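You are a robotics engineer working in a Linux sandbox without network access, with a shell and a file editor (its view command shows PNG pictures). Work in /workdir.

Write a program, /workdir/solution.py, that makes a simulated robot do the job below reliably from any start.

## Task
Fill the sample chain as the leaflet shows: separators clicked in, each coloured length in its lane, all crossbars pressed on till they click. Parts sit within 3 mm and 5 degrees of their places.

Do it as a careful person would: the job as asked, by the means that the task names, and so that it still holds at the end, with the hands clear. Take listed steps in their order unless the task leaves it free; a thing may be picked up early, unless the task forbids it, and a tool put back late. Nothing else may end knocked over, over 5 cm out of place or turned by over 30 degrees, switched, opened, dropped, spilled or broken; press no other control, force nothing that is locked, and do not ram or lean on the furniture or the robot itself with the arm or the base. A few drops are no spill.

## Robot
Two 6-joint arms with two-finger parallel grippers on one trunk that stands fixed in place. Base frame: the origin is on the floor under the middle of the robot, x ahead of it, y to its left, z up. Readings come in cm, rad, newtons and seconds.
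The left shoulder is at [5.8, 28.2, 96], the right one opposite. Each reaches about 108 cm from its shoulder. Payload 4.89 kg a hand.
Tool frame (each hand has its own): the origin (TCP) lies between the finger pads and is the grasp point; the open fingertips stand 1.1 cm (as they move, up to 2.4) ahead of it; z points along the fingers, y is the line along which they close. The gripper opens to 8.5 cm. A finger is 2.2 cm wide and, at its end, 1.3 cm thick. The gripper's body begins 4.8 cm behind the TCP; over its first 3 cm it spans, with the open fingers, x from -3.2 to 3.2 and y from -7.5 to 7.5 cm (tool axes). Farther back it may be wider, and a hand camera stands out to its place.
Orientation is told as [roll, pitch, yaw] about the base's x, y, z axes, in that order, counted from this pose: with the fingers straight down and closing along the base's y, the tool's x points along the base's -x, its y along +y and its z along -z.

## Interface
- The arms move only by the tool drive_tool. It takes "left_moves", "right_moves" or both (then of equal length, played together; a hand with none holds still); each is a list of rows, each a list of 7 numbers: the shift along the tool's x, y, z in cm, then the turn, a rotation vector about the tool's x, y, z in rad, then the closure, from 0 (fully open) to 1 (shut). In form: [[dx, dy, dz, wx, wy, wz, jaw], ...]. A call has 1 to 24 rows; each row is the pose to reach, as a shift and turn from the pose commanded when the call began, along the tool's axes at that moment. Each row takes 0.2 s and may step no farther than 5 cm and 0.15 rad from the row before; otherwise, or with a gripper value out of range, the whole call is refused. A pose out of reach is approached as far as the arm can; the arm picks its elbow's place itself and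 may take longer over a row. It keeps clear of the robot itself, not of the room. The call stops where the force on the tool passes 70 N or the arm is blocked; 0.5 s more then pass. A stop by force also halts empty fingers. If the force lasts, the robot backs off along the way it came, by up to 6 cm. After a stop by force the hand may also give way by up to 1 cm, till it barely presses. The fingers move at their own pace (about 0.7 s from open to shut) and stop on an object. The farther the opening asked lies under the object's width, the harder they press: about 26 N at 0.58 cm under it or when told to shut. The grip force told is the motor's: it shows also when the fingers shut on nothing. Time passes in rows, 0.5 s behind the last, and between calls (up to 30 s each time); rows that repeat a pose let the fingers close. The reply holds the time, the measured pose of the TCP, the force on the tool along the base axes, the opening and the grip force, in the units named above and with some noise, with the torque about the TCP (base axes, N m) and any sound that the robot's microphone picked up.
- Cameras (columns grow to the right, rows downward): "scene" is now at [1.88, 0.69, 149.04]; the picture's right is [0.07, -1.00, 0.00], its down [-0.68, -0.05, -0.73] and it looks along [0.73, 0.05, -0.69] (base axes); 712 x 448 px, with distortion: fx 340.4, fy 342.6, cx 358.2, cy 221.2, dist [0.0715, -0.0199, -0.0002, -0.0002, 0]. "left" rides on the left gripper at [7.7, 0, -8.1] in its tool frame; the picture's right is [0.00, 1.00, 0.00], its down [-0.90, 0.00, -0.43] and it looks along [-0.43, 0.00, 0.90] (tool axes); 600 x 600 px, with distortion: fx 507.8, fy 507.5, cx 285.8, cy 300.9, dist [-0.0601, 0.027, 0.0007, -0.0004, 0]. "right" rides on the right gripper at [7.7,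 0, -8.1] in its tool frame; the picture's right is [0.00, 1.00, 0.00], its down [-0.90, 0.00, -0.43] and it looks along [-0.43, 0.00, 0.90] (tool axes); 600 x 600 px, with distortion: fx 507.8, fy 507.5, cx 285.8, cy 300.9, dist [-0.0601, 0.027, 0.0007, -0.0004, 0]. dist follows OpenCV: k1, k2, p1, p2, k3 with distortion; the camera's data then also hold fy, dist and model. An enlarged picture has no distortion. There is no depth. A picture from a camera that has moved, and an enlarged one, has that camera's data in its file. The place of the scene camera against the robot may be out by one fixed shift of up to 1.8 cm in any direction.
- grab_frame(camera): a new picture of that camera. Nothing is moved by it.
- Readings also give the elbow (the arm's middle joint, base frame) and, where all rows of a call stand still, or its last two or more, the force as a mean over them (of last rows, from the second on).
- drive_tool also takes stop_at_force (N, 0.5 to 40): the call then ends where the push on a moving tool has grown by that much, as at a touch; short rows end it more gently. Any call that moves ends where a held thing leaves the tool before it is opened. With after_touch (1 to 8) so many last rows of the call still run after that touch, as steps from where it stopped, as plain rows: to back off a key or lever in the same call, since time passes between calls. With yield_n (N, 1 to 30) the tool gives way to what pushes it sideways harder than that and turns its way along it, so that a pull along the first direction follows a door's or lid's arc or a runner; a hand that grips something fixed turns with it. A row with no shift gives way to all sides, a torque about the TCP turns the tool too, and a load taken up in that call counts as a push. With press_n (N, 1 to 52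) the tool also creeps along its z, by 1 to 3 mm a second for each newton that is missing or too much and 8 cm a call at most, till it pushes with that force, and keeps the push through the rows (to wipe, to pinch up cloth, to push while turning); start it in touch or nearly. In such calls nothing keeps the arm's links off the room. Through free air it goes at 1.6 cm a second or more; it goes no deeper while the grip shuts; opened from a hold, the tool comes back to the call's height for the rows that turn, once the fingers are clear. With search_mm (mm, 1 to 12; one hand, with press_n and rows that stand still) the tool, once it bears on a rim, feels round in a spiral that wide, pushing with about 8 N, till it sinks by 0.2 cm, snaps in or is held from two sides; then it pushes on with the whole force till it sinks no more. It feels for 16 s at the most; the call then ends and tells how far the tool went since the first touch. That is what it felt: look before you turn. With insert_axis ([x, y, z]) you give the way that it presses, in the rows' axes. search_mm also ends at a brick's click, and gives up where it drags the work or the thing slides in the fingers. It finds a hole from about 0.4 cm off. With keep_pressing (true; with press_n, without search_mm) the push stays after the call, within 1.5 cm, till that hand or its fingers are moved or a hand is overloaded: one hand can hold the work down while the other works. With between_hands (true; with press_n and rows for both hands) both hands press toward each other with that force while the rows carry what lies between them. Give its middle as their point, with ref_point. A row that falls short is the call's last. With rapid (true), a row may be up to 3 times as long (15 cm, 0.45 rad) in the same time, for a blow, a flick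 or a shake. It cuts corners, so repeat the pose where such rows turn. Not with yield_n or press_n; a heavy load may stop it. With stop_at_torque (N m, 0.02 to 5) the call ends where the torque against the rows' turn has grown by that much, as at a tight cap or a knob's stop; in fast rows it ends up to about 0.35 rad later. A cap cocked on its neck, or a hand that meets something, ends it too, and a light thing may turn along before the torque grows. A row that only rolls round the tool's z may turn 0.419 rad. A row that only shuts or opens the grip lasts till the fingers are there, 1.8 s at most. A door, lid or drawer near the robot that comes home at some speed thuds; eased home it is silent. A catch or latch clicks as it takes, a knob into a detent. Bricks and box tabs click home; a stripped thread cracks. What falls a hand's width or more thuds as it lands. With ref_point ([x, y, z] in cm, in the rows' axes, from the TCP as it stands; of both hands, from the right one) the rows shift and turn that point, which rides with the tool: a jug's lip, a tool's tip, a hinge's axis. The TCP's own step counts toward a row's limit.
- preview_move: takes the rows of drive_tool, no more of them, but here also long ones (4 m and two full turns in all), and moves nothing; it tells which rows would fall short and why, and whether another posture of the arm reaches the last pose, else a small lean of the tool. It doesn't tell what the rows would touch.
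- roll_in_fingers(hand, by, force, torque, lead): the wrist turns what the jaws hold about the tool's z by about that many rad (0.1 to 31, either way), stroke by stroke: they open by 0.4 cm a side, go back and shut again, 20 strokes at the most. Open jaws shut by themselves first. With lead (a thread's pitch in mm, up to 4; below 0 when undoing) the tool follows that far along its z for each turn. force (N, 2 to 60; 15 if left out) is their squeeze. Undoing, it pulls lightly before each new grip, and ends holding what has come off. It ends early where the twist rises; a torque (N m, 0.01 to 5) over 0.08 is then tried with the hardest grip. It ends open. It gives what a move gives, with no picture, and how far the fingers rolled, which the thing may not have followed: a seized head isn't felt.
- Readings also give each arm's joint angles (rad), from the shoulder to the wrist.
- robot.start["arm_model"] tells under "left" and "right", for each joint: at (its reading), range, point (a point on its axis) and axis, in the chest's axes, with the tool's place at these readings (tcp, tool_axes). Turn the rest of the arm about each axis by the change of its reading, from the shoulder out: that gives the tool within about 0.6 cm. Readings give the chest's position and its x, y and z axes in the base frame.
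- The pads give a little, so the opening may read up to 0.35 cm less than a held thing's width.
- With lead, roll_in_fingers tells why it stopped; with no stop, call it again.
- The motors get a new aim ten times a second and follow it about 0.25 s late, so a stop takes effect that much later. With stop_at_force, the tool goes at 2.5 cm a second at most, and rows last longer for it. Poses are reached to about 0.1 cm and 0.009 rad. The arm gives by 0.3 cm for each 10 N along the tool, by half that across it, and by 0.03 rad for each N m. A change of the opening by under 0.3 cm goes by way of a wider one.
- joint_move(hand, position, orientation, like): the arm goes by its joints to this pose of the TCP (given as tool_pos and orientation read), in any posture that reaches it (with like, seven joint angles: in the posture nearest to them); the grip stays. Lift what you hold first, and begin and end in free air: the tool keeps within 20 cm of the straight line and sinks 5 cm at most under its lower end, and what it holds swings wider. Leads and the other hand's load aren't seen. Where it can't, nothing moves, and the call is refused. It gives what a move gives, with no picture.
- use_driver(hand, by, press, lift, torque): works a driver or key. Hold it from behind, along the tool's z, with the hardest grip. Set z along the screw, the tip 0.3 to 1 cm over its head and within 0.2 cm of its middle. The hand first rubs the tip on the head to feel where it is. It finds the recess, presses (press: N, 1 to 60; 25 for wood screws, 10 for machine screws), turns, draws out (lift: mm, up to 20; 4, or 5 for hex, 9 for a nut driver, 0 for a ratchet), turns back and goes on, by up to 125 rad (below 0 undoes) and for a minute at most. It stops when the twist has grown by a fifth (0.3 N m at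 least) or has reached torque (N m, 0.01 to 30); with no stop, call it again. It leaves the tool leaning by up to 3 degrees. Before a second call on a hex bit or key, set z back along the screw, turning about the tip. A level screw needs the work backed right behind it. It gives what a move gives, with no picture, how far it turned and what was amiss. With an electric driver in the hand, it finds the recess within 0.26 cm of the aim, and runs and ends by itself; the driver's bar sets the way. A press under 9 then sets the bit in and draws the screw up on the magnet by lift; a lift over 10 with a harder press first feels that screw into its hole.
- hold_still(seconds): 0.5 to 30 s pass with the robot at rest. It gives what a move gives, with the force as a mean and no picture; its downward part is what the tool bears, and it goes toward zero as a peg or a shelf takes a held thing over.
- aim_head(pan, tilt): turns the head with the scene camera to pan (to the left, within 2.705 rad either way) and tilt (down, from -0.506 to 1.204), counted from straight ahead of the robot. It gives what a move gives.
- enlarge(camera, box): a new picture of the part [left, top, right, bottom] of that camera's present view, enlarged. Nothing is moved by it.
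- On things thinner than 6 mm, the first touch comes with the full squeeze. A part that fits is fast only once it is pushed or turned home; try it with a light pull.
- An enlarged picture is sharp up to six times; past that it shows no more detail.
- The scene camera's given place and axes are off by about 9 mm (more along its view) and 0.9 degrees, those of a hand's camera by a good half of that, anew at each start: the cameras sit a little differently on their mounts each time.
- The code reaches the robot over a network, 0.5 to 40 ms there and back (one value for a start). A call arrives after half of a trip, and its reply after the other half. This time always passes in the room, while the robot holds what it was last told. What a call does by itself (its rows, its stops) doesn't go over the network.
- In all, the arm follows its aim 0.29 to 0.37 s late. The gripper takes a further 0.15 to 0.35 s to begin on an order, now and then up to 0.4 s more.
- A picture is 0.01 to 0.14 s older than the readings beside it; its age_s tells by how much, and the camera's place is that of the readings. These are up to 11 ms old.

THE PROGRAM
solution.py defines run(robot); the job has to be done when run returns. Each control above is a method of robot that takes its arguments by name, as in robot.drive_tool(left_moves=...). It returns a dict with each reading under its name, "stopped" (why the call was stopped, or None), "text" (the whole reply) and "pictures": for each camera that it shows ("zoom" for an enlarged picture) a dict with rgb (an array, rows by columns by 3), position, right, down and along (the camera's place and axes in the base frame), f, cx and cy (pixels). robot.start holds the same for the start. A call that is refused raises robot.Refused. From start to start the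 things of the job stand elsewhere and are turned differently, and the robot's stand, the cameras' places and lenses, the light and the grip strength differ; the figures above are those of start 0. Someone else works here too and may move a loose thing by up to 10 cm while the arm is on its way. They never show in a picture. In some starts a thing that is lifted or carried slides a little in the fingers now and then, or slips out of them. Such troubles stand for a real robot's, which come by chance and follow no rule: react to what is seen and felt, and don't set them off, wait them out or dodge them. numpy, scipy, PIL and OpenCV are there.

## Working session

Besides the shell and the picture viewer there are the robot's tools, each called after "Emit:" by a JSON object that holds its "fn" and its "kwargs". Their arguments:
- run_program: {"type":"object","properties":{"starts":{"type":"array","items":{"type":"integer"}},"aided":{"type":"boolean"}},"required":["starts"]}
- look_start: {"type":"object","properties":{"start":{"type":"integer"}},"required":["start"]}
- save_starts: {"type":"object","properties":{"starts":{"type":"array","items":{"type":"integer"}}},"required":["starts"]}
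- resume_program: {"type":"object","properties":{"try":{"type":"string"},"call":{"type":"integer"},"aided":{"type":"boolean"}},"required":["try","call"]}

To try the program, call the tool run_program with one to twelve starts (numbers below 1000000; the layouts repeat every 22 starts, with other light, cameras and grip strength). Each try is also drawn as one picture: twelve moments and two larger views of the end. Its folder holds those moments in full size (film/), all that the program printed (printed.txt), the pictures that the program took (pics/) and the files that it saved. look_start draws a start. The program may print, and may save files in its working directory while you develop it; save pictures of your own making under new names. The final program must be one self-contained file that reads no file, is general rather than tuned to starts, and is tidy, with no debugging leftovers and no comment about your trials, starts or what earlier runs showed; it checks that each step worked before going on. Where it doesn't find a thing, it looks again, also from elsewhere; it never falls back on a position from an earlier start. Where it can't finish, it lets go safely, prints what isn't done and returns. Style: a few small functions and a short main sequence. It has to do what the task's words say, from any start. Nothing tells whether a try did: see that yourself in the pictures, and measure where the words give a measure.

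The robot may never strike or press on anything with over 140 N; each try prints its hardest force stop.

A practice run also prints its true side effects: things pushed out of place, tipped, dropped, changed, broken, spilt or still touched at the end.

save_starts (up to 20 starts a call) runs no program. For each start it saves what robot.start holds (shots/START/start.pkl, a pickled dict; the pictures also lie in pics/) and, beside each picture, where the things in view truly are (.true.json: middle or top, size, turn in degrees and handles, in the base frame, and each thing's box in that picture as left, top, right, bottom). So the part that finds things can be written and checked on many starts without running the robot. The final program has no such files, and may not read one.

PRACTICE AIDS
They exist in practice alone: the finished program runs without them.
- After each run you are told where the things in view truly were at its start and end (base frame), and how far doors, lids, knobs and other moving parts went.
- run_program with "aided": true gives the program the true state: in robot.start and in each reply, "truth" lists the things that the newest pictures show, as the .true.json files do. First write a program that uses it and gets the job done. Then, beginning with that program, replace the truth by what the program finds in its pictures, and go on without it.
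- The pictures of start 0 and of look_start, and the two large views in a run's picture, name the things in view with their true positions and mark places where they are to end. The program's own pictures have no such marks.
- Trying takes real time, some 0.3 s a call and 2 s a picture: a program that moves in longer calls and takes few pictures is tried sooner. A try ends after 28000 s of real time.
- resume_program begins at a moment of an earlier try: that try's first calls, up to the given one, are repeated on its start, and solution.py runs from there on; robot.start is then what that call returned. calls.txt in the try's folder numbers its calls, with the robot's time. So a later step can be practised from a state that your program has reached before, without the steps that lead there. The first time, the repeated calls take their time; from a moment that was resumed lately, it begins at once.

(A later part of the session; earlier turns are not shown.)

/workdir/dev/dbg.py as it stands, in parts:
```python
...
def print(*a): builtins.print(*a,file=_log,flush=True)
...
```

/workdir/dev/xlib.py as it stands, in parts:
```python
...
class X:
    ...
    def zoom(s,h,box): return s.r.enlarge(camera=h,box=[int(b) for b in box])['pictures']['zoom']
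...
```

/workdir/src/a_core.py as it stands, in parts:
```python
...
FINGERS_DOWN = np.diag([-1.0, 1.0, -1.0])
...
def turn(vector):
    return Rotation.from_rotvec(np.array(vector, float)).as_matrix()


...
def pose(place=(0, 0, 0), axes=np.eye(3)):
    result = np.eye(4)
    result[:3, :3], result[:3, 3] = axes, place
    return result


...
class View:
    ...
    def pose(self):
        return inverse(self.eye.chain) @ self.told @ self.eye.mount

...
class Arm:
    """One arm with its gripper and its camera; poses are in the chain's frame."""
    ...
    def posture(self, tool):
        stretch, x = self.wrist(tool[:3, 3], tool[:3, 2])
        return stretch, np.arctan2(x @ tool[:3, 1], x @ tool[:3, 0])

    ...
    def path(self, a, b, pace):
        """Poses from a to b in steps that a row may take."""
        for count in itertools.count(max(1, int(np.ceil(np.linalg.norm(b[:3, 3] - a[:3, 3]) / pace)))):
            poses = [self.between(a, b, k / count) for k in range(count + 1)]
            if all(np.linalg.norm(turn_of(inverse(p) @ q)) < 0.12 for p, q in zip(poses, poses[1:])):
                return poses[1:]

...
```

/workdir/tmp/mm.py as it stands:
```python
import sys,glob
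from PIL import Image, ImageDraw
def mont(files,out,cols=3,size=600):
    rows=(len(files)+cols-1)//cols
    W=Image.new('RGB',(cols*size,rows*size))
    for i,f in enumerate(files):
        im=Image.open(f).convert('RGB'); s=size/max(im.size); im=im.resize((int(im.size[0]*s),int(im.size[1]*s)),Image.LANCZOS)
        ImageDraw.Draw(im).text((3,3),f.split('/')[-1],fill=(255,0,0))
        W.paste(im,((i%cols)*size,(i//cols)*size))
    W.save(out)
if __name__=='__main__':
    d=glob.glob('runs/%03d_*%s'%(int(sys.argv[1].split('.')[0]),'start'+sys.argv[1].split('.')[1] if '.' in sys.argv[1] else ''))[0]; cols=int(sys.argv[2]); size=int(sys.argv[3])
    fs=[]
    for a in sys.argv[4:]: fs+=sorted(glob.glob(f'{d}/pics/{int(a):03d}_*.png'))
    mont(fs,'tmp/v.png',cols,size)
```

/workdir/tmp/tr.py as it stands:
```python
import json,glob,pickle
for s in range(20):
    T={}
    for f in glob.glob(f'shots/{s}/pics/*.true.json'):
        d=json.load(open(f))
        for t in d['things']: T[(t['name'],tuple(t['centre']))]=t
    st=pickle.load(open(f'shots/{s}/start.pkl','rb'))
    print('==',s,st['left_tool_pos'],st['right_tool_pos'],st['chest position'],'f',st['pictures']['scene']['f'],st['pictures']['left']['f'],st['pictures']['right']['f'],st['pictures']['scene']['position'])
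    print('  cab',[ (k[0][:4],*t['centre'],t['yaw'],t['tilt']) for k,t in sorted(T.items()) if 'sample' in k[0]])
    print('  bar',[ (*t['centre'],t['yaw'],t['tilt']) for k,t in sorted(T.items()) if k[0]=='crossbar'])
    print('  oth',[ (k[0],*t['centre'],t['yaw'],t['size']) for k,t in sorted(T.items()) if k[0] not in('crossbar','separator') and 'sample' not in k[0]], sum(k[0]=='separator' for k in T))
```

View /workdir/start0/pics/000_scene.png

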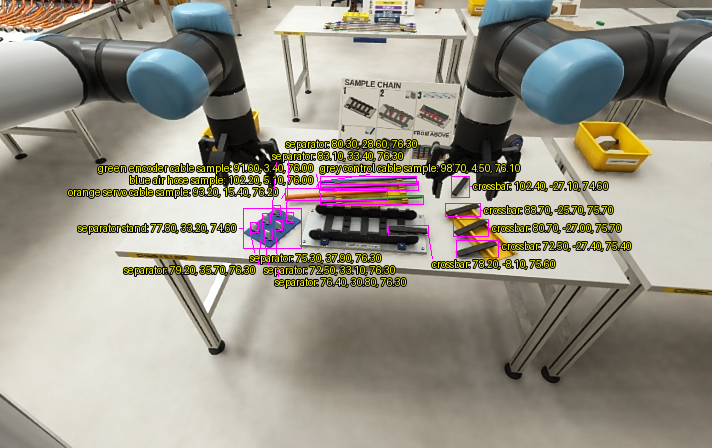

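```bash
cd /workdir && python3 tmp/tr.py | cut -c1-420; nproc; free -g; python3 -c "import cv2,scipy,numpy;print(cv2.__version__,scipy.__version__,numpy.__version__)"; ls runs; cat dev/e3.py dev/e7.py
```

```text
== 0 [58.37, 27.69, 106.36] [54.25, -14.04, 109.58] [0.0, -0.01, 96.01] f 340.4 507.8 507.8 [  1.88   0.69 149.04]
  cab [('blue', 102.2, 5.1, 76.0, -81.0, 0), ('gree', 91.6, 3.4, 76.0, -81.0, 0), ('grey', 98.7, 4.5, 76.1, -81.0, 0), ('oran', 93.2, 15.4, 76.2, -79.0, 0)]
  bar [(72.5, -27.4, 75.4, 19.0, 9), (78.2, -8.1, 75.6, -2.0, 0), (80.7, -27.0, 75.7, 33.0, 0), (88.7, -25.7, 75.7, 27.0, 0), (102.4, -27.1, 74.6, -120.0, 0)]
  oth [('separator stand', 77.8, 33.2, 74.6, -120.0, [11.0, 14.0, 1.2])] 6
== 1 [62.7, 27.59, 108.84] [66.05, -22.14, 100.47] [0.0, -0.0, 96.02] f 325.7 507.8 507.8 [  1.89  -0.81 149.07]
  cab [('blue', 97.5, -3.1, 76.0, -104.0, 0), ('gree', 87.0, -0.5, 76.0, -104.0, 0), ('grey', 94.0, -2.2, 76.1, -104.0, 0), ('oran', 90.5, -1.3, 76.2, -104.0, 0)]
  bar [(64.2, -33.8, 74.6, -1.0, 0), (78.7, -32.5, 75.7, -34.0, 13), (84.7, -37.1, 75.7, 166.0, 0), (95.0, -25.0, 74.6, -61.0, 0), (95.3, -42.0, 75.7, 162.0, 0)]
  oth [('crossbar stand', 86.1, -37.4, 74.9, -98.0, [10.0, 22.4, 1.8])] 6
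== 2 [62.39, 34.81, 102.2] [60.88, -19.38, 100.54] [0.0, 0.02, 96.01] f 362.2 507.8 507.8 [  1.69   0.45 148.72]
  cab [('blue', 96.1, 11.2, 76.0, -91.0, 0), ('gree', 85.3, 11.3, 76.0, -91.0, 0), ('grey', 92.5, 11.2, 76.1, -91.0, 0), ('oran', 72.2, 0.0, 76.4, 93.0, 0)]
  bar [(64.1, -15.3, 74.9, 176.0, 66), (76.0, -29.3, 75.7, 170.0, 0), (88.5, -37.5, 74.6, 135.0, 180), (88.5, -22.8, 75.5, -19.0, 10), (102.2, -23.9, 74.6, 110.0, 0)]
  oth [('separator stand', 75.2, 32.5, 74.6, -86.0, [11.0, 14.0, 1.2])] 6
== 3 [60.38, 33.45, 104.96] [54.25, -14.06, 103.09] [0.01, 0.01, 96.0] f 343.6 507.8 507.8 [  1.85   0.39 148.95]
  cab [('blue', 103.6, 14.5, 76.0, -99.0, 0), ('gree', 93.0, 16.1, 76.0, -99.0, 0), ('grey', 100.1, 15.1, 76.1, -99.0, 0), ('oran', 96.5, 15.6, 76.2, -99.0, 0)]
  bar [(69.9, -37.3, 74.6, -153.0, 180), (74.2, -14.7, 74.8, -101.0, 19), (81.0, -35.9, 75.2, 155.0, 7), (88.6, -21.0, 75.4, 155.0, 11), (105.8, -10.5, 74.6, 3.0, 0)]
  oth [('separator stand', 75.5, 37.1, 74.6, -99.0, [11.0, 14.0, 1.2])] 6
== 4 [59.57, 30.02, 103.6] [64.32, -15.52, 105.12] [0.0, -0.0, 96.0] f 263.8 507.8 507.8 [  1.64   0.66 148.65]
  cab [('blue', 95.4, 7.6, 76.0, -89.0, 0), ('gree', 84.6, 7.4, 76.0, -89.0, 0), ('grey', 100.8, -0.4, 74.7, -91.0, 0), ('oran', 88.2, 7.5, 76.2, -89.0, 0)]
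  bar [(64.4, -25.8, 74.6, -25.0, 0), (67.6, -13.6, 75.2, 107.0, 6), (81.9, -37.2, 74.6, 149.0, 0), (88.1, -18.2, 74.6, -110.0, 0), (97.4, -34.4, 74.6, 150.0, 0)]
  oth [('separator stand', 72.0, 38.7, 74.6, -87.0, [11.0, 14.0, 1.2])] 6
== 5 [59.2, 19.24, 100.95] [58.61, -25.43, 105.87] [-0.01, -0.01, 96.01] f 323.6 507.8 507.8 [  1.9   -1.46 149.2 ]
  cab [('blue', 98.7, -5.3, 76.0, -93.0, 0), ('gree', 87.9, -4.8, 76.0, -93.0, 0), ('grey', 95.1, -5.2, 76.1, -93.0, 0), ('oran', 91.5, -2.4, 76.2, -93.0, 0)]
  bar [(63.7, -32.7, 74.6, 11.0, 0), (71.0, -13.4, 75.6, -13.0, 0), (73.1, -43.3, 75.5, 144.0, 12), (84.0, -37.4, 75.7, 5.0, 0), (93.7, -33.0, 74.6, 34.0, 0)]
  oth [('separator stand', 79.3, 21.8, 74.6, -105.0, [11.0, 14.0, 1.2])] 6
== 6 [52.82, 18.74, 106.7] [58.51, -35.21, 109.31] [-0.0, 0.01, 96.01] f 320.6 507.8 507.8 [  1.83  -1.99 149.21]
  cab [('blue', 102.6, -11.6, 76.0, -86.0, 0), ('gree', 91.8, -12.3, 76.0, -86.0, 0), ('grey', 99.0, -11.8, 76.1, -86.0, 0), ('oran', 95.4, -12.1, 76.2, -86.0, 0)]
  bar [(72.2, -30.4, 75.2, 133.0, 6), (77.9, -45.8, 75.7, 175.0, 13), (79.8, -22.8, 75.6, 0.0, 0), (83.4, -38.5, 75.7, 179.0, 0), (103.7, -43.6, 74.6, 19.0, 0)]
  oth [('crossbar stand', 85.6, -41.8, 74.9, -89.0, [10.0, 22.4, 1.8])] 6
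== 7 [57.7, 45.35, 102.74] [55.47, -7.85, 105.02] [-0.01, -0.01, 95.99] f 352.7 507.8 507.8 [  1.46   1.77 148.59]
  cab [('blue', 100.0, 13.5, 76.0, -91.0, 0), ('gree', 89.2, 13.7, 76.0, -91.0, 0), ('grey', 96.4, 13.6, 76.1, -91.0, 0), ('oran', 92.8, 13.6, 76.2, -91.0, 0)]
  bar [(61.5, -6.4, 74.6, -5.0, 180), (74.4, -4.5, 75.2, -108.0, 6), (81.9, -23.1, 75.7, 177.0, 12), (95.8, -10.7, 74.6, -151.0, 0), (102.3, -20.2, 74.6, -92.0, 0)]
  oth [('separator stand', 75.1, 48.6, 74.6, -56.0, [11.0, 14.0, 1.2])] 6
== 8 [59.81, 32.04, 102.09] [58.78, -19.58, 103.15] [0.01, 0.0, 95.99] f 303.5 507.8 507.8 [  2.52  -2.71 150.92]
  cab [('blue', 97.3, -0.2, 76.0, -104.0, 0), ('gree', 86.8, 2.3, 76.0, -104.0, 0), ('grey', 93.8, 0.6, 76.1, -104.0, 0), ('oran', 90.3, 1.5, 76.2, -104.0, 0)]
  bar [(65.8, -24.8, 74.9, 91.0, 3), (71.9, -30.1, 75.1, -102.0, 0), (86.1, -41.7, 74.6, -113.0, 0), (87.5, -29.9, 75.7, -1.0, 0), (98.0, -25.8, 74.6, -126.0, 0)]
  oth [('separator stand', 73.4, 33.6, 74.6, -103.0, [11.0, 14.0, 1.2])] 6
== 9 [60.44, 52.23, 109.52] [61.37, -11.95, 106.99] [-0.0, 0.01, 95.99] f 349.3 507.8 507.8 [  1.74  -0.23 148.78]
  cab [('blue', 97.7, 19.0, 76.0, -97.0, 0), ('gree', 87.0, 20.3, 76.0, -97.0, 0), ('grey', 94.2, 19.4, 76.1, -97.0, 0), ('oran', 90.6, 19.8, 76.2, -97.0, 0)]
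  bar [(67.1, -12.4, 74.6, -119.0, 0), (69.9, -25.2, 75.7, -13.0, 0), (76.5, -3.4, 75.6, -174.0, 0), (94.7, -30.3, 74.6, -155.0, 0), (94.7, -10.7, 74.6, 74.0, 0)]
  oth [('crossbar stand', 74.5, -25.4, 74.9, -101.0, [10.0, 22.4, 1.8])] 6
== 10 [51.83, 21.33, 103.67] [64.77, -21.18, 100.95] [0.0, 0.0, 95.99] f 274.1 507.8 507.8 [  2.31  -1.78 150.04]
  cab [('blue', 98.1, 3.2, 76.0, -87.0, 0), ('gree', 87.3, 2.6, 76.0, -87.0, 0), ('grey', 94.5, 3.0, 76.1, -87.0, 0), ('oran', 73.8, -0.2, 76.4, 76.0, 0)]
  bar [(64.5, -10.0, 75.2, 168.0, 6), (64.7, -37.1, 74.6, -143.0, 0), (66.7, -26.5, 74.6, -91.0, 180), (84.5, -35.0, 75.7, 0.0, 0), (104.0, -34.0, 74.6, -108.0, 0)]
  oth [('crossbar stand', 80.0, -35.0, 74.9, -90.0, [10.0, 22.4, 1.8])] 6
== 11 [67.28, 38.44, 101.35] [56.94, -17.66, 106.15] [-0.01, -0.01, 96.0] f 328.3 507.8 507.8 [  1.87  -0.88 149.04]
  cab [('blue', 96.5, -2.6, 76.0, -98.0, 0), ('gree', 85.8, -1.2, 76.0, -98.0, 0), ('grey', 93.0, -2.2, 76.1, -98.0, 0), ('oran', 71.3, -7.4, 76.4, -92.0, 0)]
  bar [(63.5, -27.5, 74.6, -178.0, 0), (75.3, -39.5, 75.2, 39.0, 7), (80.9, -31.0, 75.7, 3.0, 0), (88.4, -28.0, 75.7, 150.0, 1), (99.7, -27.0, 74.6, -53.0, 0)]
  oth [('separator stand', 82.1, 32.7, 74.6, -65.0, [11.0, 14.0, 1.2])] 6
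== 12 [51.53, 22.04, 108.66] [65.73, -29.22, 104.84] [0.01, 0.01, 95.99] f 347.2 507.8 507.8 [  2.53   0.16 150.17]
  cab [('blue', 96.2, -7.6, 76.0, -101.0, 0), ('gree', 85.6, -5.5, 76.0, -101.0, 0), ('grey', 92.7, -6.9, 76.1, -101.0, 0), ('oran', 89.2, -6.2, 76.2, -101.0, 0)]
  bar [(68.5, -36.5, 75.7, 8.0, 0), (70.6, -26.2, 74.6, 90.0, 180), (74.4, -42.4, 75.6, -155.0, 12), (83.6, -48.4, 74.6, 149.0, 0), (93.3, -37.7, 74.9, 51.0, 3)]
  oth [('crossbar stand', 78.9, -37.5, 74.9, -81.0, [10.0, 22.4, 1.8])] 6
== 13 [44.34, 41.45, 103.49] [56.01, -2.3, 104.92] [0.01, -0.01, 96.0] f 267.1 507.8 507.8 [  1.93   1.38 149.24]
  cab [('blue', 103.2, 21.4, 76.0, -83.0, 0), ('gree', 92.4, 20.2, 76.0, -83.0, 0), ('grey', 99.6, 21.0, 76.1, -83.0, 0), ('oran', 96.0, 20.6, 76.2, -83.0, 0)]
  bar [(71.8, -18.8, 74.6, 169.0, 0), (73.4, -7.9, 74.9, 61.0, 177), (86.8, -16.1, 75.7, -8.0, 0), (99.1, -16.8, 75.7, 169.0, 0), (100.4, -1.6, 74.6, -111.0, 0)]
  oth [('separator stand', 77.8, 46.4, 74.6, -98.0, [11.0, 14.0, 1.2])] 6
== 14 [49.17, 37.59, 101.99] [54.62, -12.6, 103.55] [0.01, 0.01, 96.0] f 304.3 507.8 507.8 [  1.8    0.5  148.88]
  cab [('blue', 101.3, 12.0, 76.0, -96.0, 0), ('gree', 90.6, 13.2, 76.0, -96.0, 0), ('grey', 97.7, 12.4, 76.1, -96.0, 0), ('oran', 94.2, 12.8, 76.2, -96.0, 0)]
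  bar [(67.6, -4.5, 74.6, -13.0, 0), (74.5, -34.8, 74.6, 115.0, 180), (76.5, -21.9, 75.7, -35.0, 15), (84.9, -22.5, 75.7, 6.0, 0), (100.2, -28.1, 74.9, -133.0, 66)]
  oth [('crossbar stand', 84.6, -25.0, 74.9, -84.0, [10.0, 22.4, 1.8])] 6
== 15 [53.38, 34.65, 109.92] [54.84, -11.58, 107.63] [0.0, 0.01, 96.0] f 263.1 507.8 507.8 [  1.64   0.67 148.65]
  cab [('blue', 96.7, 7.1, 76.0, -88.0, 0), ('gree', 85.9, 6.8, 76.0, -88.0, 0), ('grey', 101.6, 17.2, 74.7, -91.0, 0), ('oran', 89.5, 6.9, 76.2, -88.0, 0)]
  bar [(64.5, -21.3, 74.6, 39.0, 0), (77.2, -14.8, 75.2, 124.0, 6), (80.0, -25.0, 75.7, 0.0, 0), (85.4, -34.6, 74.9, 3.0, 3), (98.5, -19.8, 74.6, 145.0, 0)]
  oth [('crossbar stand', 80.0, -25.0, 74.9, -90.0, [10.0, 22.4, 1.8])] 6
== 16 [59.02, 35.06, 109.19] [53.11, -17.95, 107.81] [-0.02, -0.0, 96.0] f 304.0 507.8 507.8 [  1.75  -0.51 148.81]
  cab [('blue', 99.5, 3.5, 76.0, -95.0, 0), ('gree', 88.7, 4.5, 76.0, -95.0, 0), ('grey', 95.9, 3.8, 76.1, -95.0, 0), ('oran', 92.3, 4.1, 76.2, -95.0, 0)]
  bar [(64.2, -35.8, 74.6, 16.0, 0), (64.6, -22.4, 74.6, -148.0, 0), (85.0, -41.6, 74.6, -97.0, 0), (92.7, -28.3, 74.9, -179.0, 66), (98.7, -33.7, 74.6, -20.0, 0)]
  oth [('separator stand', 70.5, 33.2, 74.6, -82.0, [11.0, 14.0, 1.2])] 6
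== 17 [62.49, 19.38, 102.53] [57.56, -22.45, 104.28] [-0.03, 0.01, 96.02] f 326.8 507.8 507.8 [  1.84  -0.81 148.99]
  cab [('blue', 99.3, -4.1, 76.0, -97.0, 0), ('gree', 88.5, -2.9, 76.0, -97.0, 0), ('grey', 95.7, -3.7, 76.1, -97.0, 0), ('oran', 75.3, -2.5, 76.4, -84.0, 0)]
  bar [(64.5, -38.9, 74.6, -4.0, 0), (69.4, -38.5, 75.7, 179.0, 0), (78.8, -32.2, 75.7, -154.0, 0), (89.6, -47.6, 74.6, -108.0, 0), (96.0, -37.7, 74.6, -47.0, 0)]
  oth [('separator stand', 86.6, 22.2, 74.6, -90.0, [11.0, 14.0, 1.2])] 6
== 18 [52.63, 27.85, 110.17] [53.58, -16.39, 110.35] [0.02, -0.01, 96.01] f 363.1 507.8 507.8 [  1.81   0.66 148.91]
  cab [('blue', 97.8, 12.7, 76.0, -77.0, 0), ('gree', 87.3, 10.3, 76.0, -77.0, 0), ('grey', 94.3, 11.9, 76.1, -77.0, 0), ('oran', 90.8, 11.1, 76.2, -77.0, 0)]
  bar [(72.4, -13.8, 75.2, 128.0, 6), (79.6, -31.6, 75.1, 101.0, 180), (90.1, -32.0, 75.6, 179.0, 11), (96.0, -11.5, 74.6, 71.0, 0), (99.8, -28.2, 74.9, -119.0, 3)]
  oth [('separator stand', 71.6, 30.7, 74.6, -103.0, [11.0, 14.0, 1.2])] 6
== 19 [54.02, 30.9, 104.08] [68.44, -20.57, 103.01] [-0.01, 0.0, 95.99] f 298.8 507.8 507.8 [  1.65   0.74 148.68]
  cab [('blue', 97.6, 9.0, 76.0, -90.0, 0), ('gree', 86.8, 9.0, 76.0, -90.0, 0), ('grey', 94.0, 9.0, 76.1, -90.0, 0), ('oran', 90.4, 9.0, 76.2, -90.0, 0)]
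  bar [(63.6, -15.7, 74.6, 11.0, 180), (71.7, -29.2, 75.4, 137.0, 12), (74.4, -3.3, 75.6, 3.0, 0), (89.1, -17.3, 75.5, 133.0, 15), (91.3, -34.3, 74.6, 121.0, 0)]
  oth [('crossbar stand', 83.7, -22.6, 74.9, -83.0, [10.0, 22.4, 1.8])] 6
2
               total        used        free      shared  buff/cache   available
Mem:               3           0           3           0           0           3
Swap:              0           0           0
4.12.0 1.16.1 2.3.5
002_start1
003_start0
004_start2
005_start16
006_start16
006_start2
006_start6
007_start16
008_start16
009_start16
010_start16
def run(robot):
    job=Job(robot); job.find_chain()
    calibrate(job.right); job.park(job.right)
    calibrate(job.left); job.park(job.left)
    pickle.dump({a.name:(a.eye.chain,a.eye.mount) for a in (job.left,job.right)},open('cal.pkl','wb'))
    job.overview(lattice([-20, 35], [-55, 50], [0]))
    job.overview(lattice([28, 45], [-28, 28], [0,30]))
    a=job.left
    for j in (.2,.4,.5,.6,.7,.8,.9,1.,0.):
        a.jaw=j; a.move(a.pose); show(a,j)
def run(robot):
    job=resumed(robot); a=job.right
    for k,(c,yaw,link,off) in enumerate([((64.2,-35.8),16,0,(0,0)),((64.6,-22.4),-148,5.6,(0.15,0)),((85.0,-41.6),-97,-5.6,(0,0.15))]):
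        b=inverse(a.eye.chain)@pose([*c,73.87+1.3],turn(Z*np.radians((yaw+180)%180-90)))
        grip=pose([0,0,1.45],FINGERS_DOWN); g=b@grip
        a.jaw=1-3.2/8.5
        a.move(shifted(g,Z*12),shifted(g,Z*3)); a.look(apply(b,lattice([-7,7],[-2,2],[0]))); a.move(shifted(g,Z*.6)); a.move(g,stop_at_force=6); a.settle(g); show(a,'at')
        a.jaw=1.; a.move(a.pose,a.pose,a.pose); show(a,'shut')
        grip=inverse(b)@a.pose; grip[1,3]=0
        a.move(shifted(g,Z*7)); a.look()
        t=pose([off[0],link+off[1],5.0])@pose([0,0,1.45],FINGERS_DOWN)
        a.move(shifted(t,Z*5),shifted(t,Z*2)); a.settle(shifted(t,Z*1.6)); show(a,'over'); a.look()
        if k==0:
            for dz in np.arange(0,20):
                n=a.pose
                a.drive([shifted(n,-Z*.15)]*3); show(a,'dz%.2f'%dz)
                if a.reading('wrist_force')[2]>30: break
        else:
            a.move(shifted(t,-Z*.3),stop_at_force=4,pace=.3); show(a,'touch')
            a.drive([a.pose]*12,press_n=10); show(a,'press10')
            a.drive([a.pose]*12,press_n=25); show(a,'press25')
        a.look()
        a.jaw=1-3.2/8.5; a.move(a.pose,a.pose); show(a,'open')
        a.move(shifted(t,Z*8)); a.look()
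        print([t for t in truth(robot,a,'crossbar','right') if abs(t[0][1])<12])
```

```bash
cd /workdir && ls runs/006_start2/pics runs/006_start16/pics; python3 - <<'E'
import sys; sys.path.insert(0,'tmp')
from mm import mont
import glob
fs=[]
for s in (2,6,16):
    g=sorted(glob.glob(f'runs/006_start{s}/pics/*zoom.png'))
    fs+= [g[-2]]
mont(fs,'tmp/v.png',1,900)
from PIL import Image
ims=[Image.open(f) for f in fs]; print([i.size for i in ims])
W=Image.new('RGB',(ims[0].size[0],sum(i.size[1] for i in ims)))
y=0
for i in ims: W.paste(i,(0,y)); y+=i.size[1]
W.save('tmp/v.png')
E
```

```text
runs/006_start16/pics:
000_left.json
000_left.png
000_right.json
000_right.png
000_scene.json
000_scene.png
005_zoom.json
005_zoom.png
006_zoom.json
006_zoom.png
009_zoom.json
009_zoom.png
011_zoom.json
011_zoom.png
014_zoom.json
014_zoom.png
016_zoom.json
016_zoom.png
019_zoom.json
019_zoom.png
021_zoom.json
021_zoom.png
025_zoom.json
025_zoom.png
028_zoom.json
028_zoom.png
030_zoom.json
030_zoom.png
033_zoom.json
033_zoom.png
035_zoom.json
035_zoom.png
038_zoom.json
038_zoom.png
040_zoom.json
040_zoom.png
041_zoom.json
041_zoom.png

runs/006_start2/pics:
000_left.json
000_left.png
000_right.json
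000_right.png
000_scene.json
000_scene.png
005_zoom.json
005_zoom.png
006_zoom.json
006_zoom.png
010_zoom.json
010_zoom.png
013_zoom.json
013_zoom.png
015_zoom.json
015_zoom.png
018_zoom.json
018_zoom.png
020_zoom.json
020_zoom.png
023_zoom.json
023_zoom.png
027_zoom.json
027_zoom.png
030_zoom.json
030_zoom.png
032_zoom.json
032_zoom.png
035_zoom.json
035_zoom.png
037_zoom.json
037_zoom.png
040_zoom.json
040_zoom.png
042_zoom.json
042_zoom.png
043_zoom.json
043_zoom.png
[(712, 449), (712, 449), (712, 449)]
```

View /workdir/tmp/v.png

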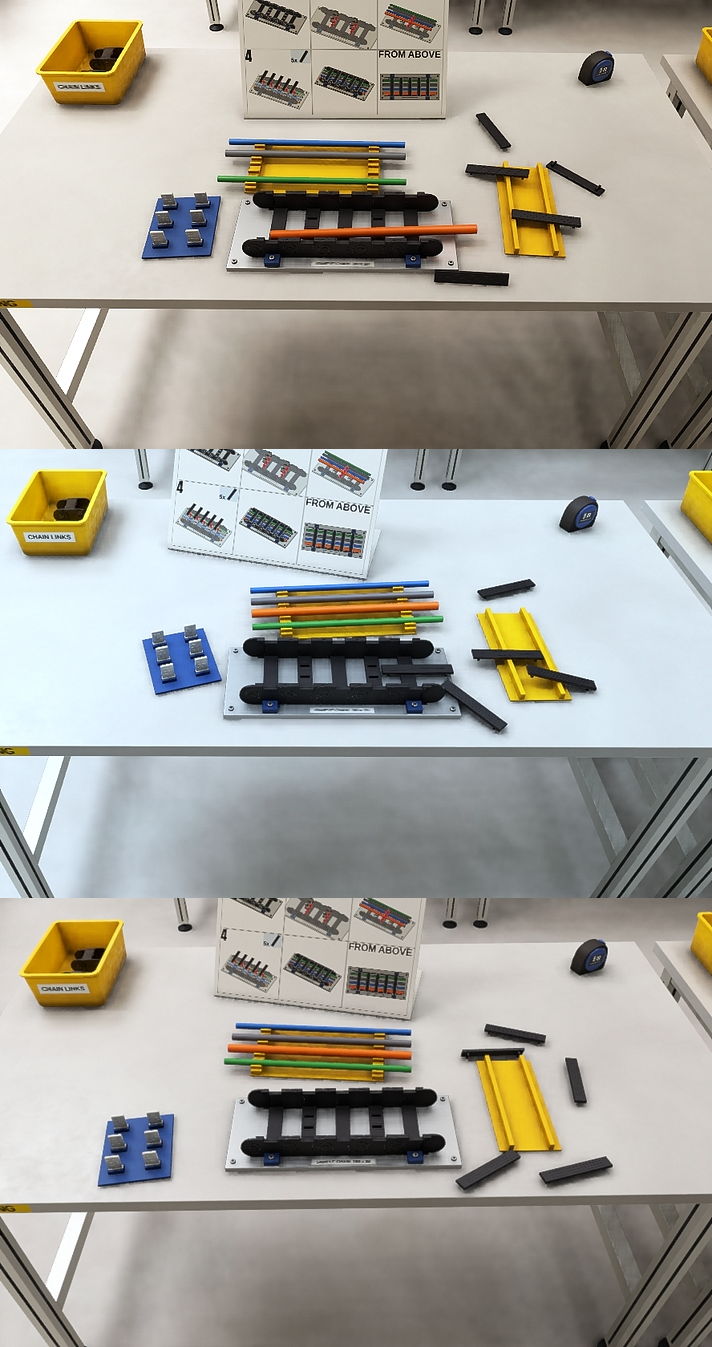

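```bash
cd /workdir && python3 - <<'E'
from PIL import Image
import glob
g=sorted(glob.glob('runs/006_start16/pics/*zoom.png'))
im=Image.open(g[-1]); im.resize((im.size[0]*2,im.size[1]*2),Image.LANCZOS).save('tmp/v2.png')
E
python3 tmp/mm.py 6.6 3 560 9 11 14 16 19 21; ls runs/006_start6/pics | head -30
```

```text
000_left.json
000_left.png
000_right.json
000_right.png
000_scene.json
000_scene.png
005_zoom.json
005_zoom.png
006_zoom.json
006_zoom.png
009_zoom.json
009_zoom.png
011_zoom.json
011_zoom.png
014_zoom.json
014_zoom.png
016_zoom.json
016_zoom.png
019_zoom.json
019_zoom.png
021_zoom.json
021_zoom.png
027_zoom.json
027_zoom.png
029_zoom.json
029_zoom.png
032_zoom.json
032_zoom.png
034_zoom.json
034_zoom.png
```

View /workdir/tmp/v2.png

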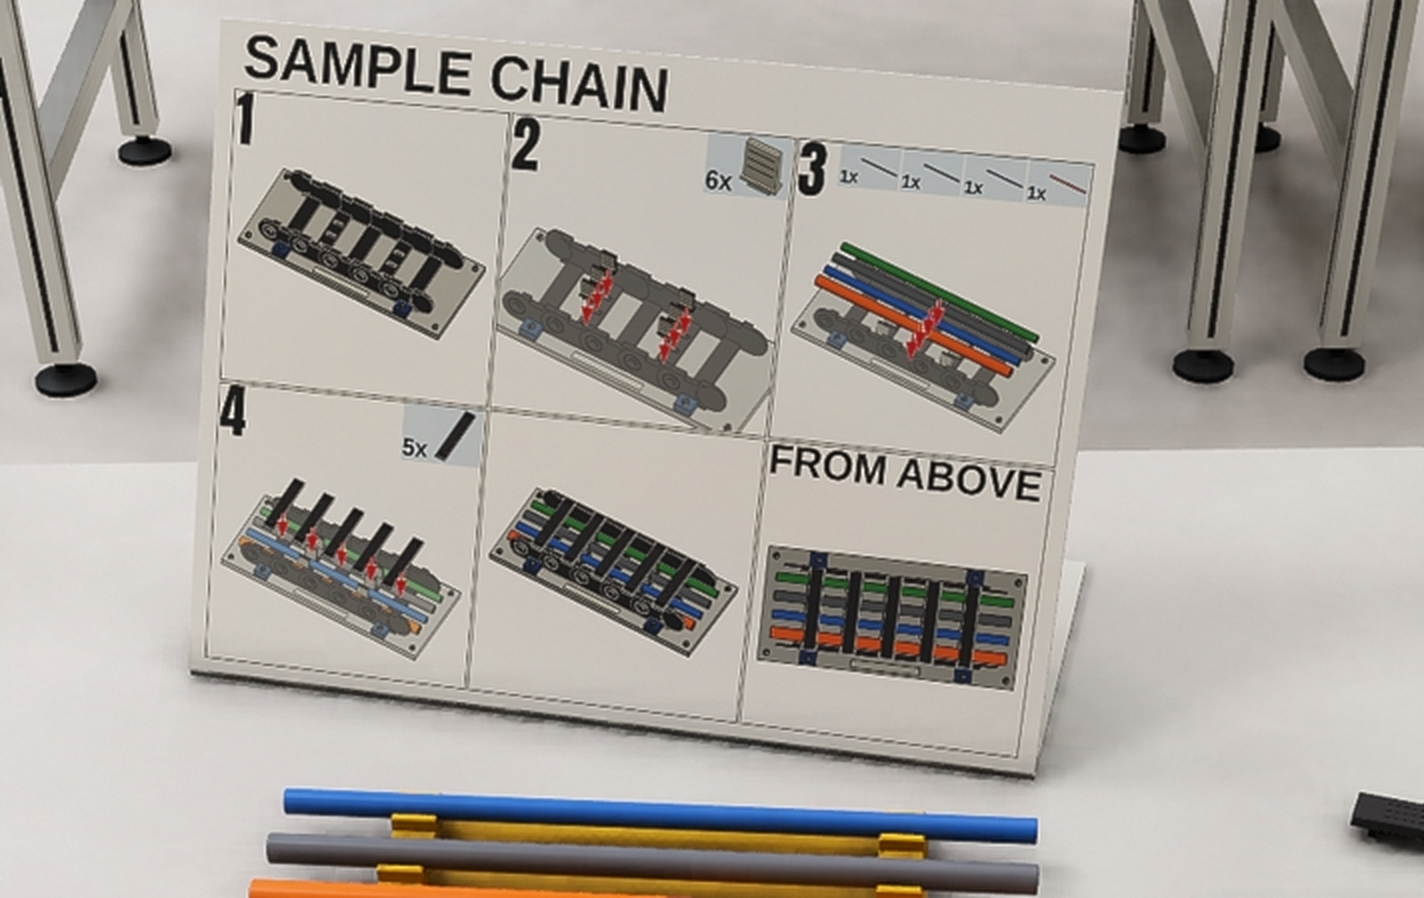

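View /workdir/tmp/v.png

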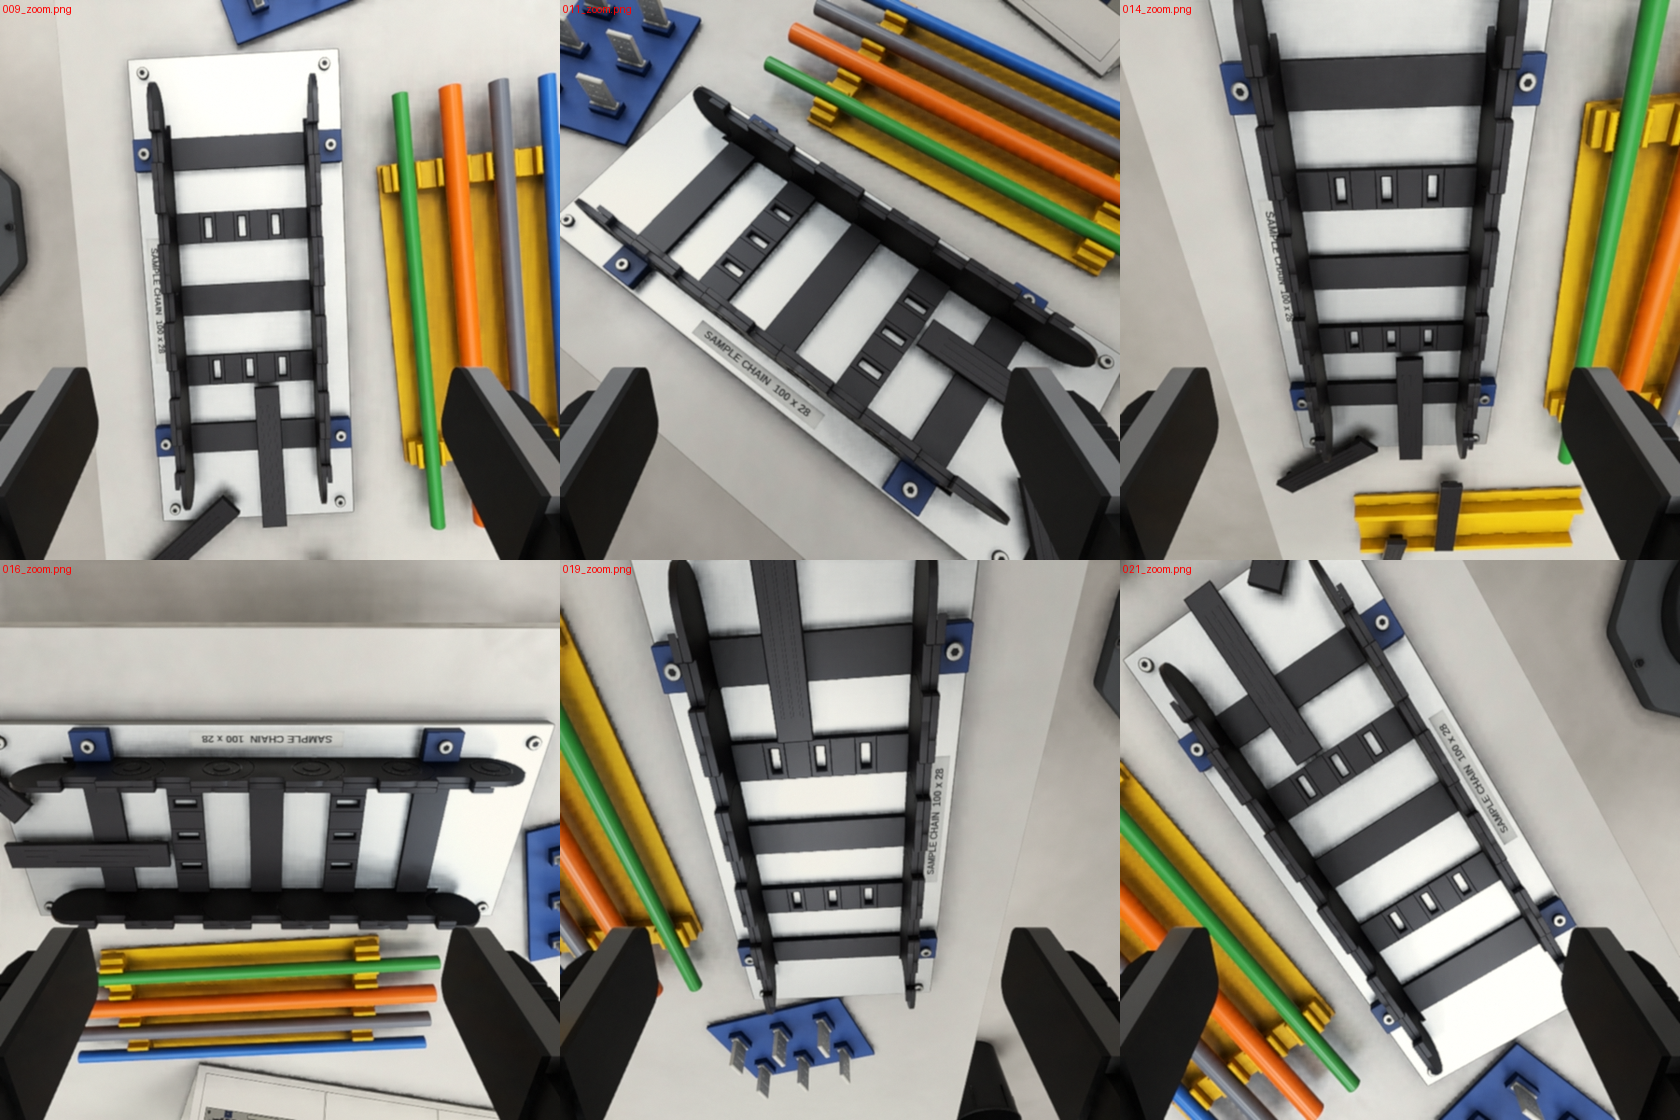

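```bash
cd /workdir && cat > tmp/reach.py <<'E'
import json,glob,pickle,sys
exec(open('src/a_core.py').read())
class R: start={'chest position':[0,0,96],'pictures':{'left':0,'right':0}}
arms=[Arm(R,n,pose([0,0,74])) for n in('right','left')]
for s in range(20):
    T={}
    for f in glob.glob(f'shots/{s}/pics/*.true.json'):
        for t in json.load(open(f))['things']: T[(t['name'],tuple(t['centre']))]=t
    for k,t in sorted(T.items()):
        if k[0]!='crossbar': continue
        b=pose([*t['centre'][:2],1.0],turn(Z*np.radians(t['yaw']+90)))
        res=[]
        for side in (0,.12,.25):
          best=(999,)
          for a in arms:
            for off in (-4.5,0,4.5):
              for tl in np.linspace(-.8,.8,17):
                for sd in {-side,side}:
                    g=b@pose([off,0,0],turn(Y*tl)@turn(X*sd)@FINGERS_DOWN)@pose([0,0,-1.9])
                    best=min(best,(round(a.posture(g)[0],1),a.name[0],off,round(tl,1)))
          res.append(best)
        v=arms[0].posture(b@pose([0,0,1.9],FINGERS_DOWN))[0]
        if v>80.8: print(s,t['centre'],t['yaw'],t['tilt'],round(v,1),[tuple(map(str,r)) for r in res], 'HARD' if res[0][0]>80.8 else '')
E
python3 tmp/reach.py | tr -d "'"
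```

```text
0 [102.4, -27.1, 74.6] -120.0 0 86.8 [(72.4, r, -4.5, -0.8), (70.7, r, -4.5, -0.8), (69.1, r, -4.5, -0.8)] 
2 [102.2, -23.9, 74.6] 110.0 0 87.1 [(67.3, r, 4.5, 0.8), (67.2, r, 4.5, 0.8), (67.4, r, 4.5, 0.8)] 
3 [105.8, -10.5, 74.6] 3.0 0 93.9 [(90.5, r, -4.5, -0.8), (87.4, r, -4.5, -0.8), (84.5, r, -4.5, -0.8)] HARD
4 [97.4, -34.4, 74.6] 150.0 0 80.9 [(70.0, r, 4.5, 0.8), (67.7, r, 4.5, 0.8), (65.7, r, 4.5, 0.8)] 
6 [103.7, -43.6, 74.6] 19.0 0 86.9 [(81.9, r, 4.5, 0.8), (79.4, r, 4.5, 0.7), (76.8, r, 4.5, 0.6)] HARD
7 [95.8, -10.7, 74.6] -151.0 0 84.3 [(76.2, l, -4.5, -0.8), (75.0, l, -4.5, -0.8), (74.1, l, -4.5, -0.8)] 
7 [102.3, -20.2, 74.6] -92.0 0 88.0 [(69.0, r, -4.5, -0.8), (68.3, r, -4.5, -0.8), (67.9, r, -4.5, -0.8)] 
8 [98.0, -25.8, 74.6] -126.0 0 82.6 [(70.2, r, -4.5, -0.8), (68.3, r, -4.5, -0.8), (66.5, r, -4.5, -0.8)] 
9 [94.7, -10.7, 74.6] 74.0 0 83.3 [(68.1, r, 4.5, 0.8), (66.5, r, 4.5, 0.8), (65.1, r, 4.5, 0.8)] 
10 [104.0, -34.0, 74.6] -108.0 0 87.6 [(69.8, r, -4.5, -0.8), (68.7, r, -4.5, -0.8), (67.9, r, -4.5, -0.8)] 
11 [99.7, -27.0, 74.6] -53.0 0 84.1 [(66.4, r, -4.5, -0.8), (65.3, r, -4.5, -0.8), (64.6, r, -4.5, -0.8)] 
13 [99.1, -16.8, 75.7] 169.0 0 85.7 [(77.8, r, 4.5, 0.8), (75.1, r, 4.5, 0.8), (72.7, r, 4.5, 0.8)] 
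13 [100.4, -1.6, 74.6] -111.0 0 91.9 [(73.4, l, -4.5, -0.8), (73.3, l, -4.5, -0.8), (73.5, l, -4.5, -0.8)] 
14 [100.2, -28.1, 74.9] -133.0 66 84.4 [(73.5, r, -4.5, -0.8), (71.5, r, -4.5, -0.8), (69.5, r, -4.5, -0.8)] 
15 [98.5, -19.8, 74.6] 145.0 0 84.3 [(69.4, r, 4.5, 0.8), (67.8, r, 4.5, 0.8), (66.4, r, 4.5, 0.8)] 
16 [98.7, -33.7, 74.6] -20.0 0 82.3 [(74.8, r, -4.5, -0.8), (72.1, r, -4.5, -0.8), (69.6, r, -4.5, -0.8)] 
18 [96.0, -11.5, 74.6] 71.0 0 84.2 [(69.6, r, 4.5, 0.8), (67.9, r, 4.5, 0.8), (66.5, r, 4.5, 0.8)] 
18 [99.8, -28.2, 74.9] -119.0 3 84.0 [(69.3, r, -4.5, -0.8), (67.7, r, -4.5, -0.8), (66.2, r, -4.5, -0.8)] 
```

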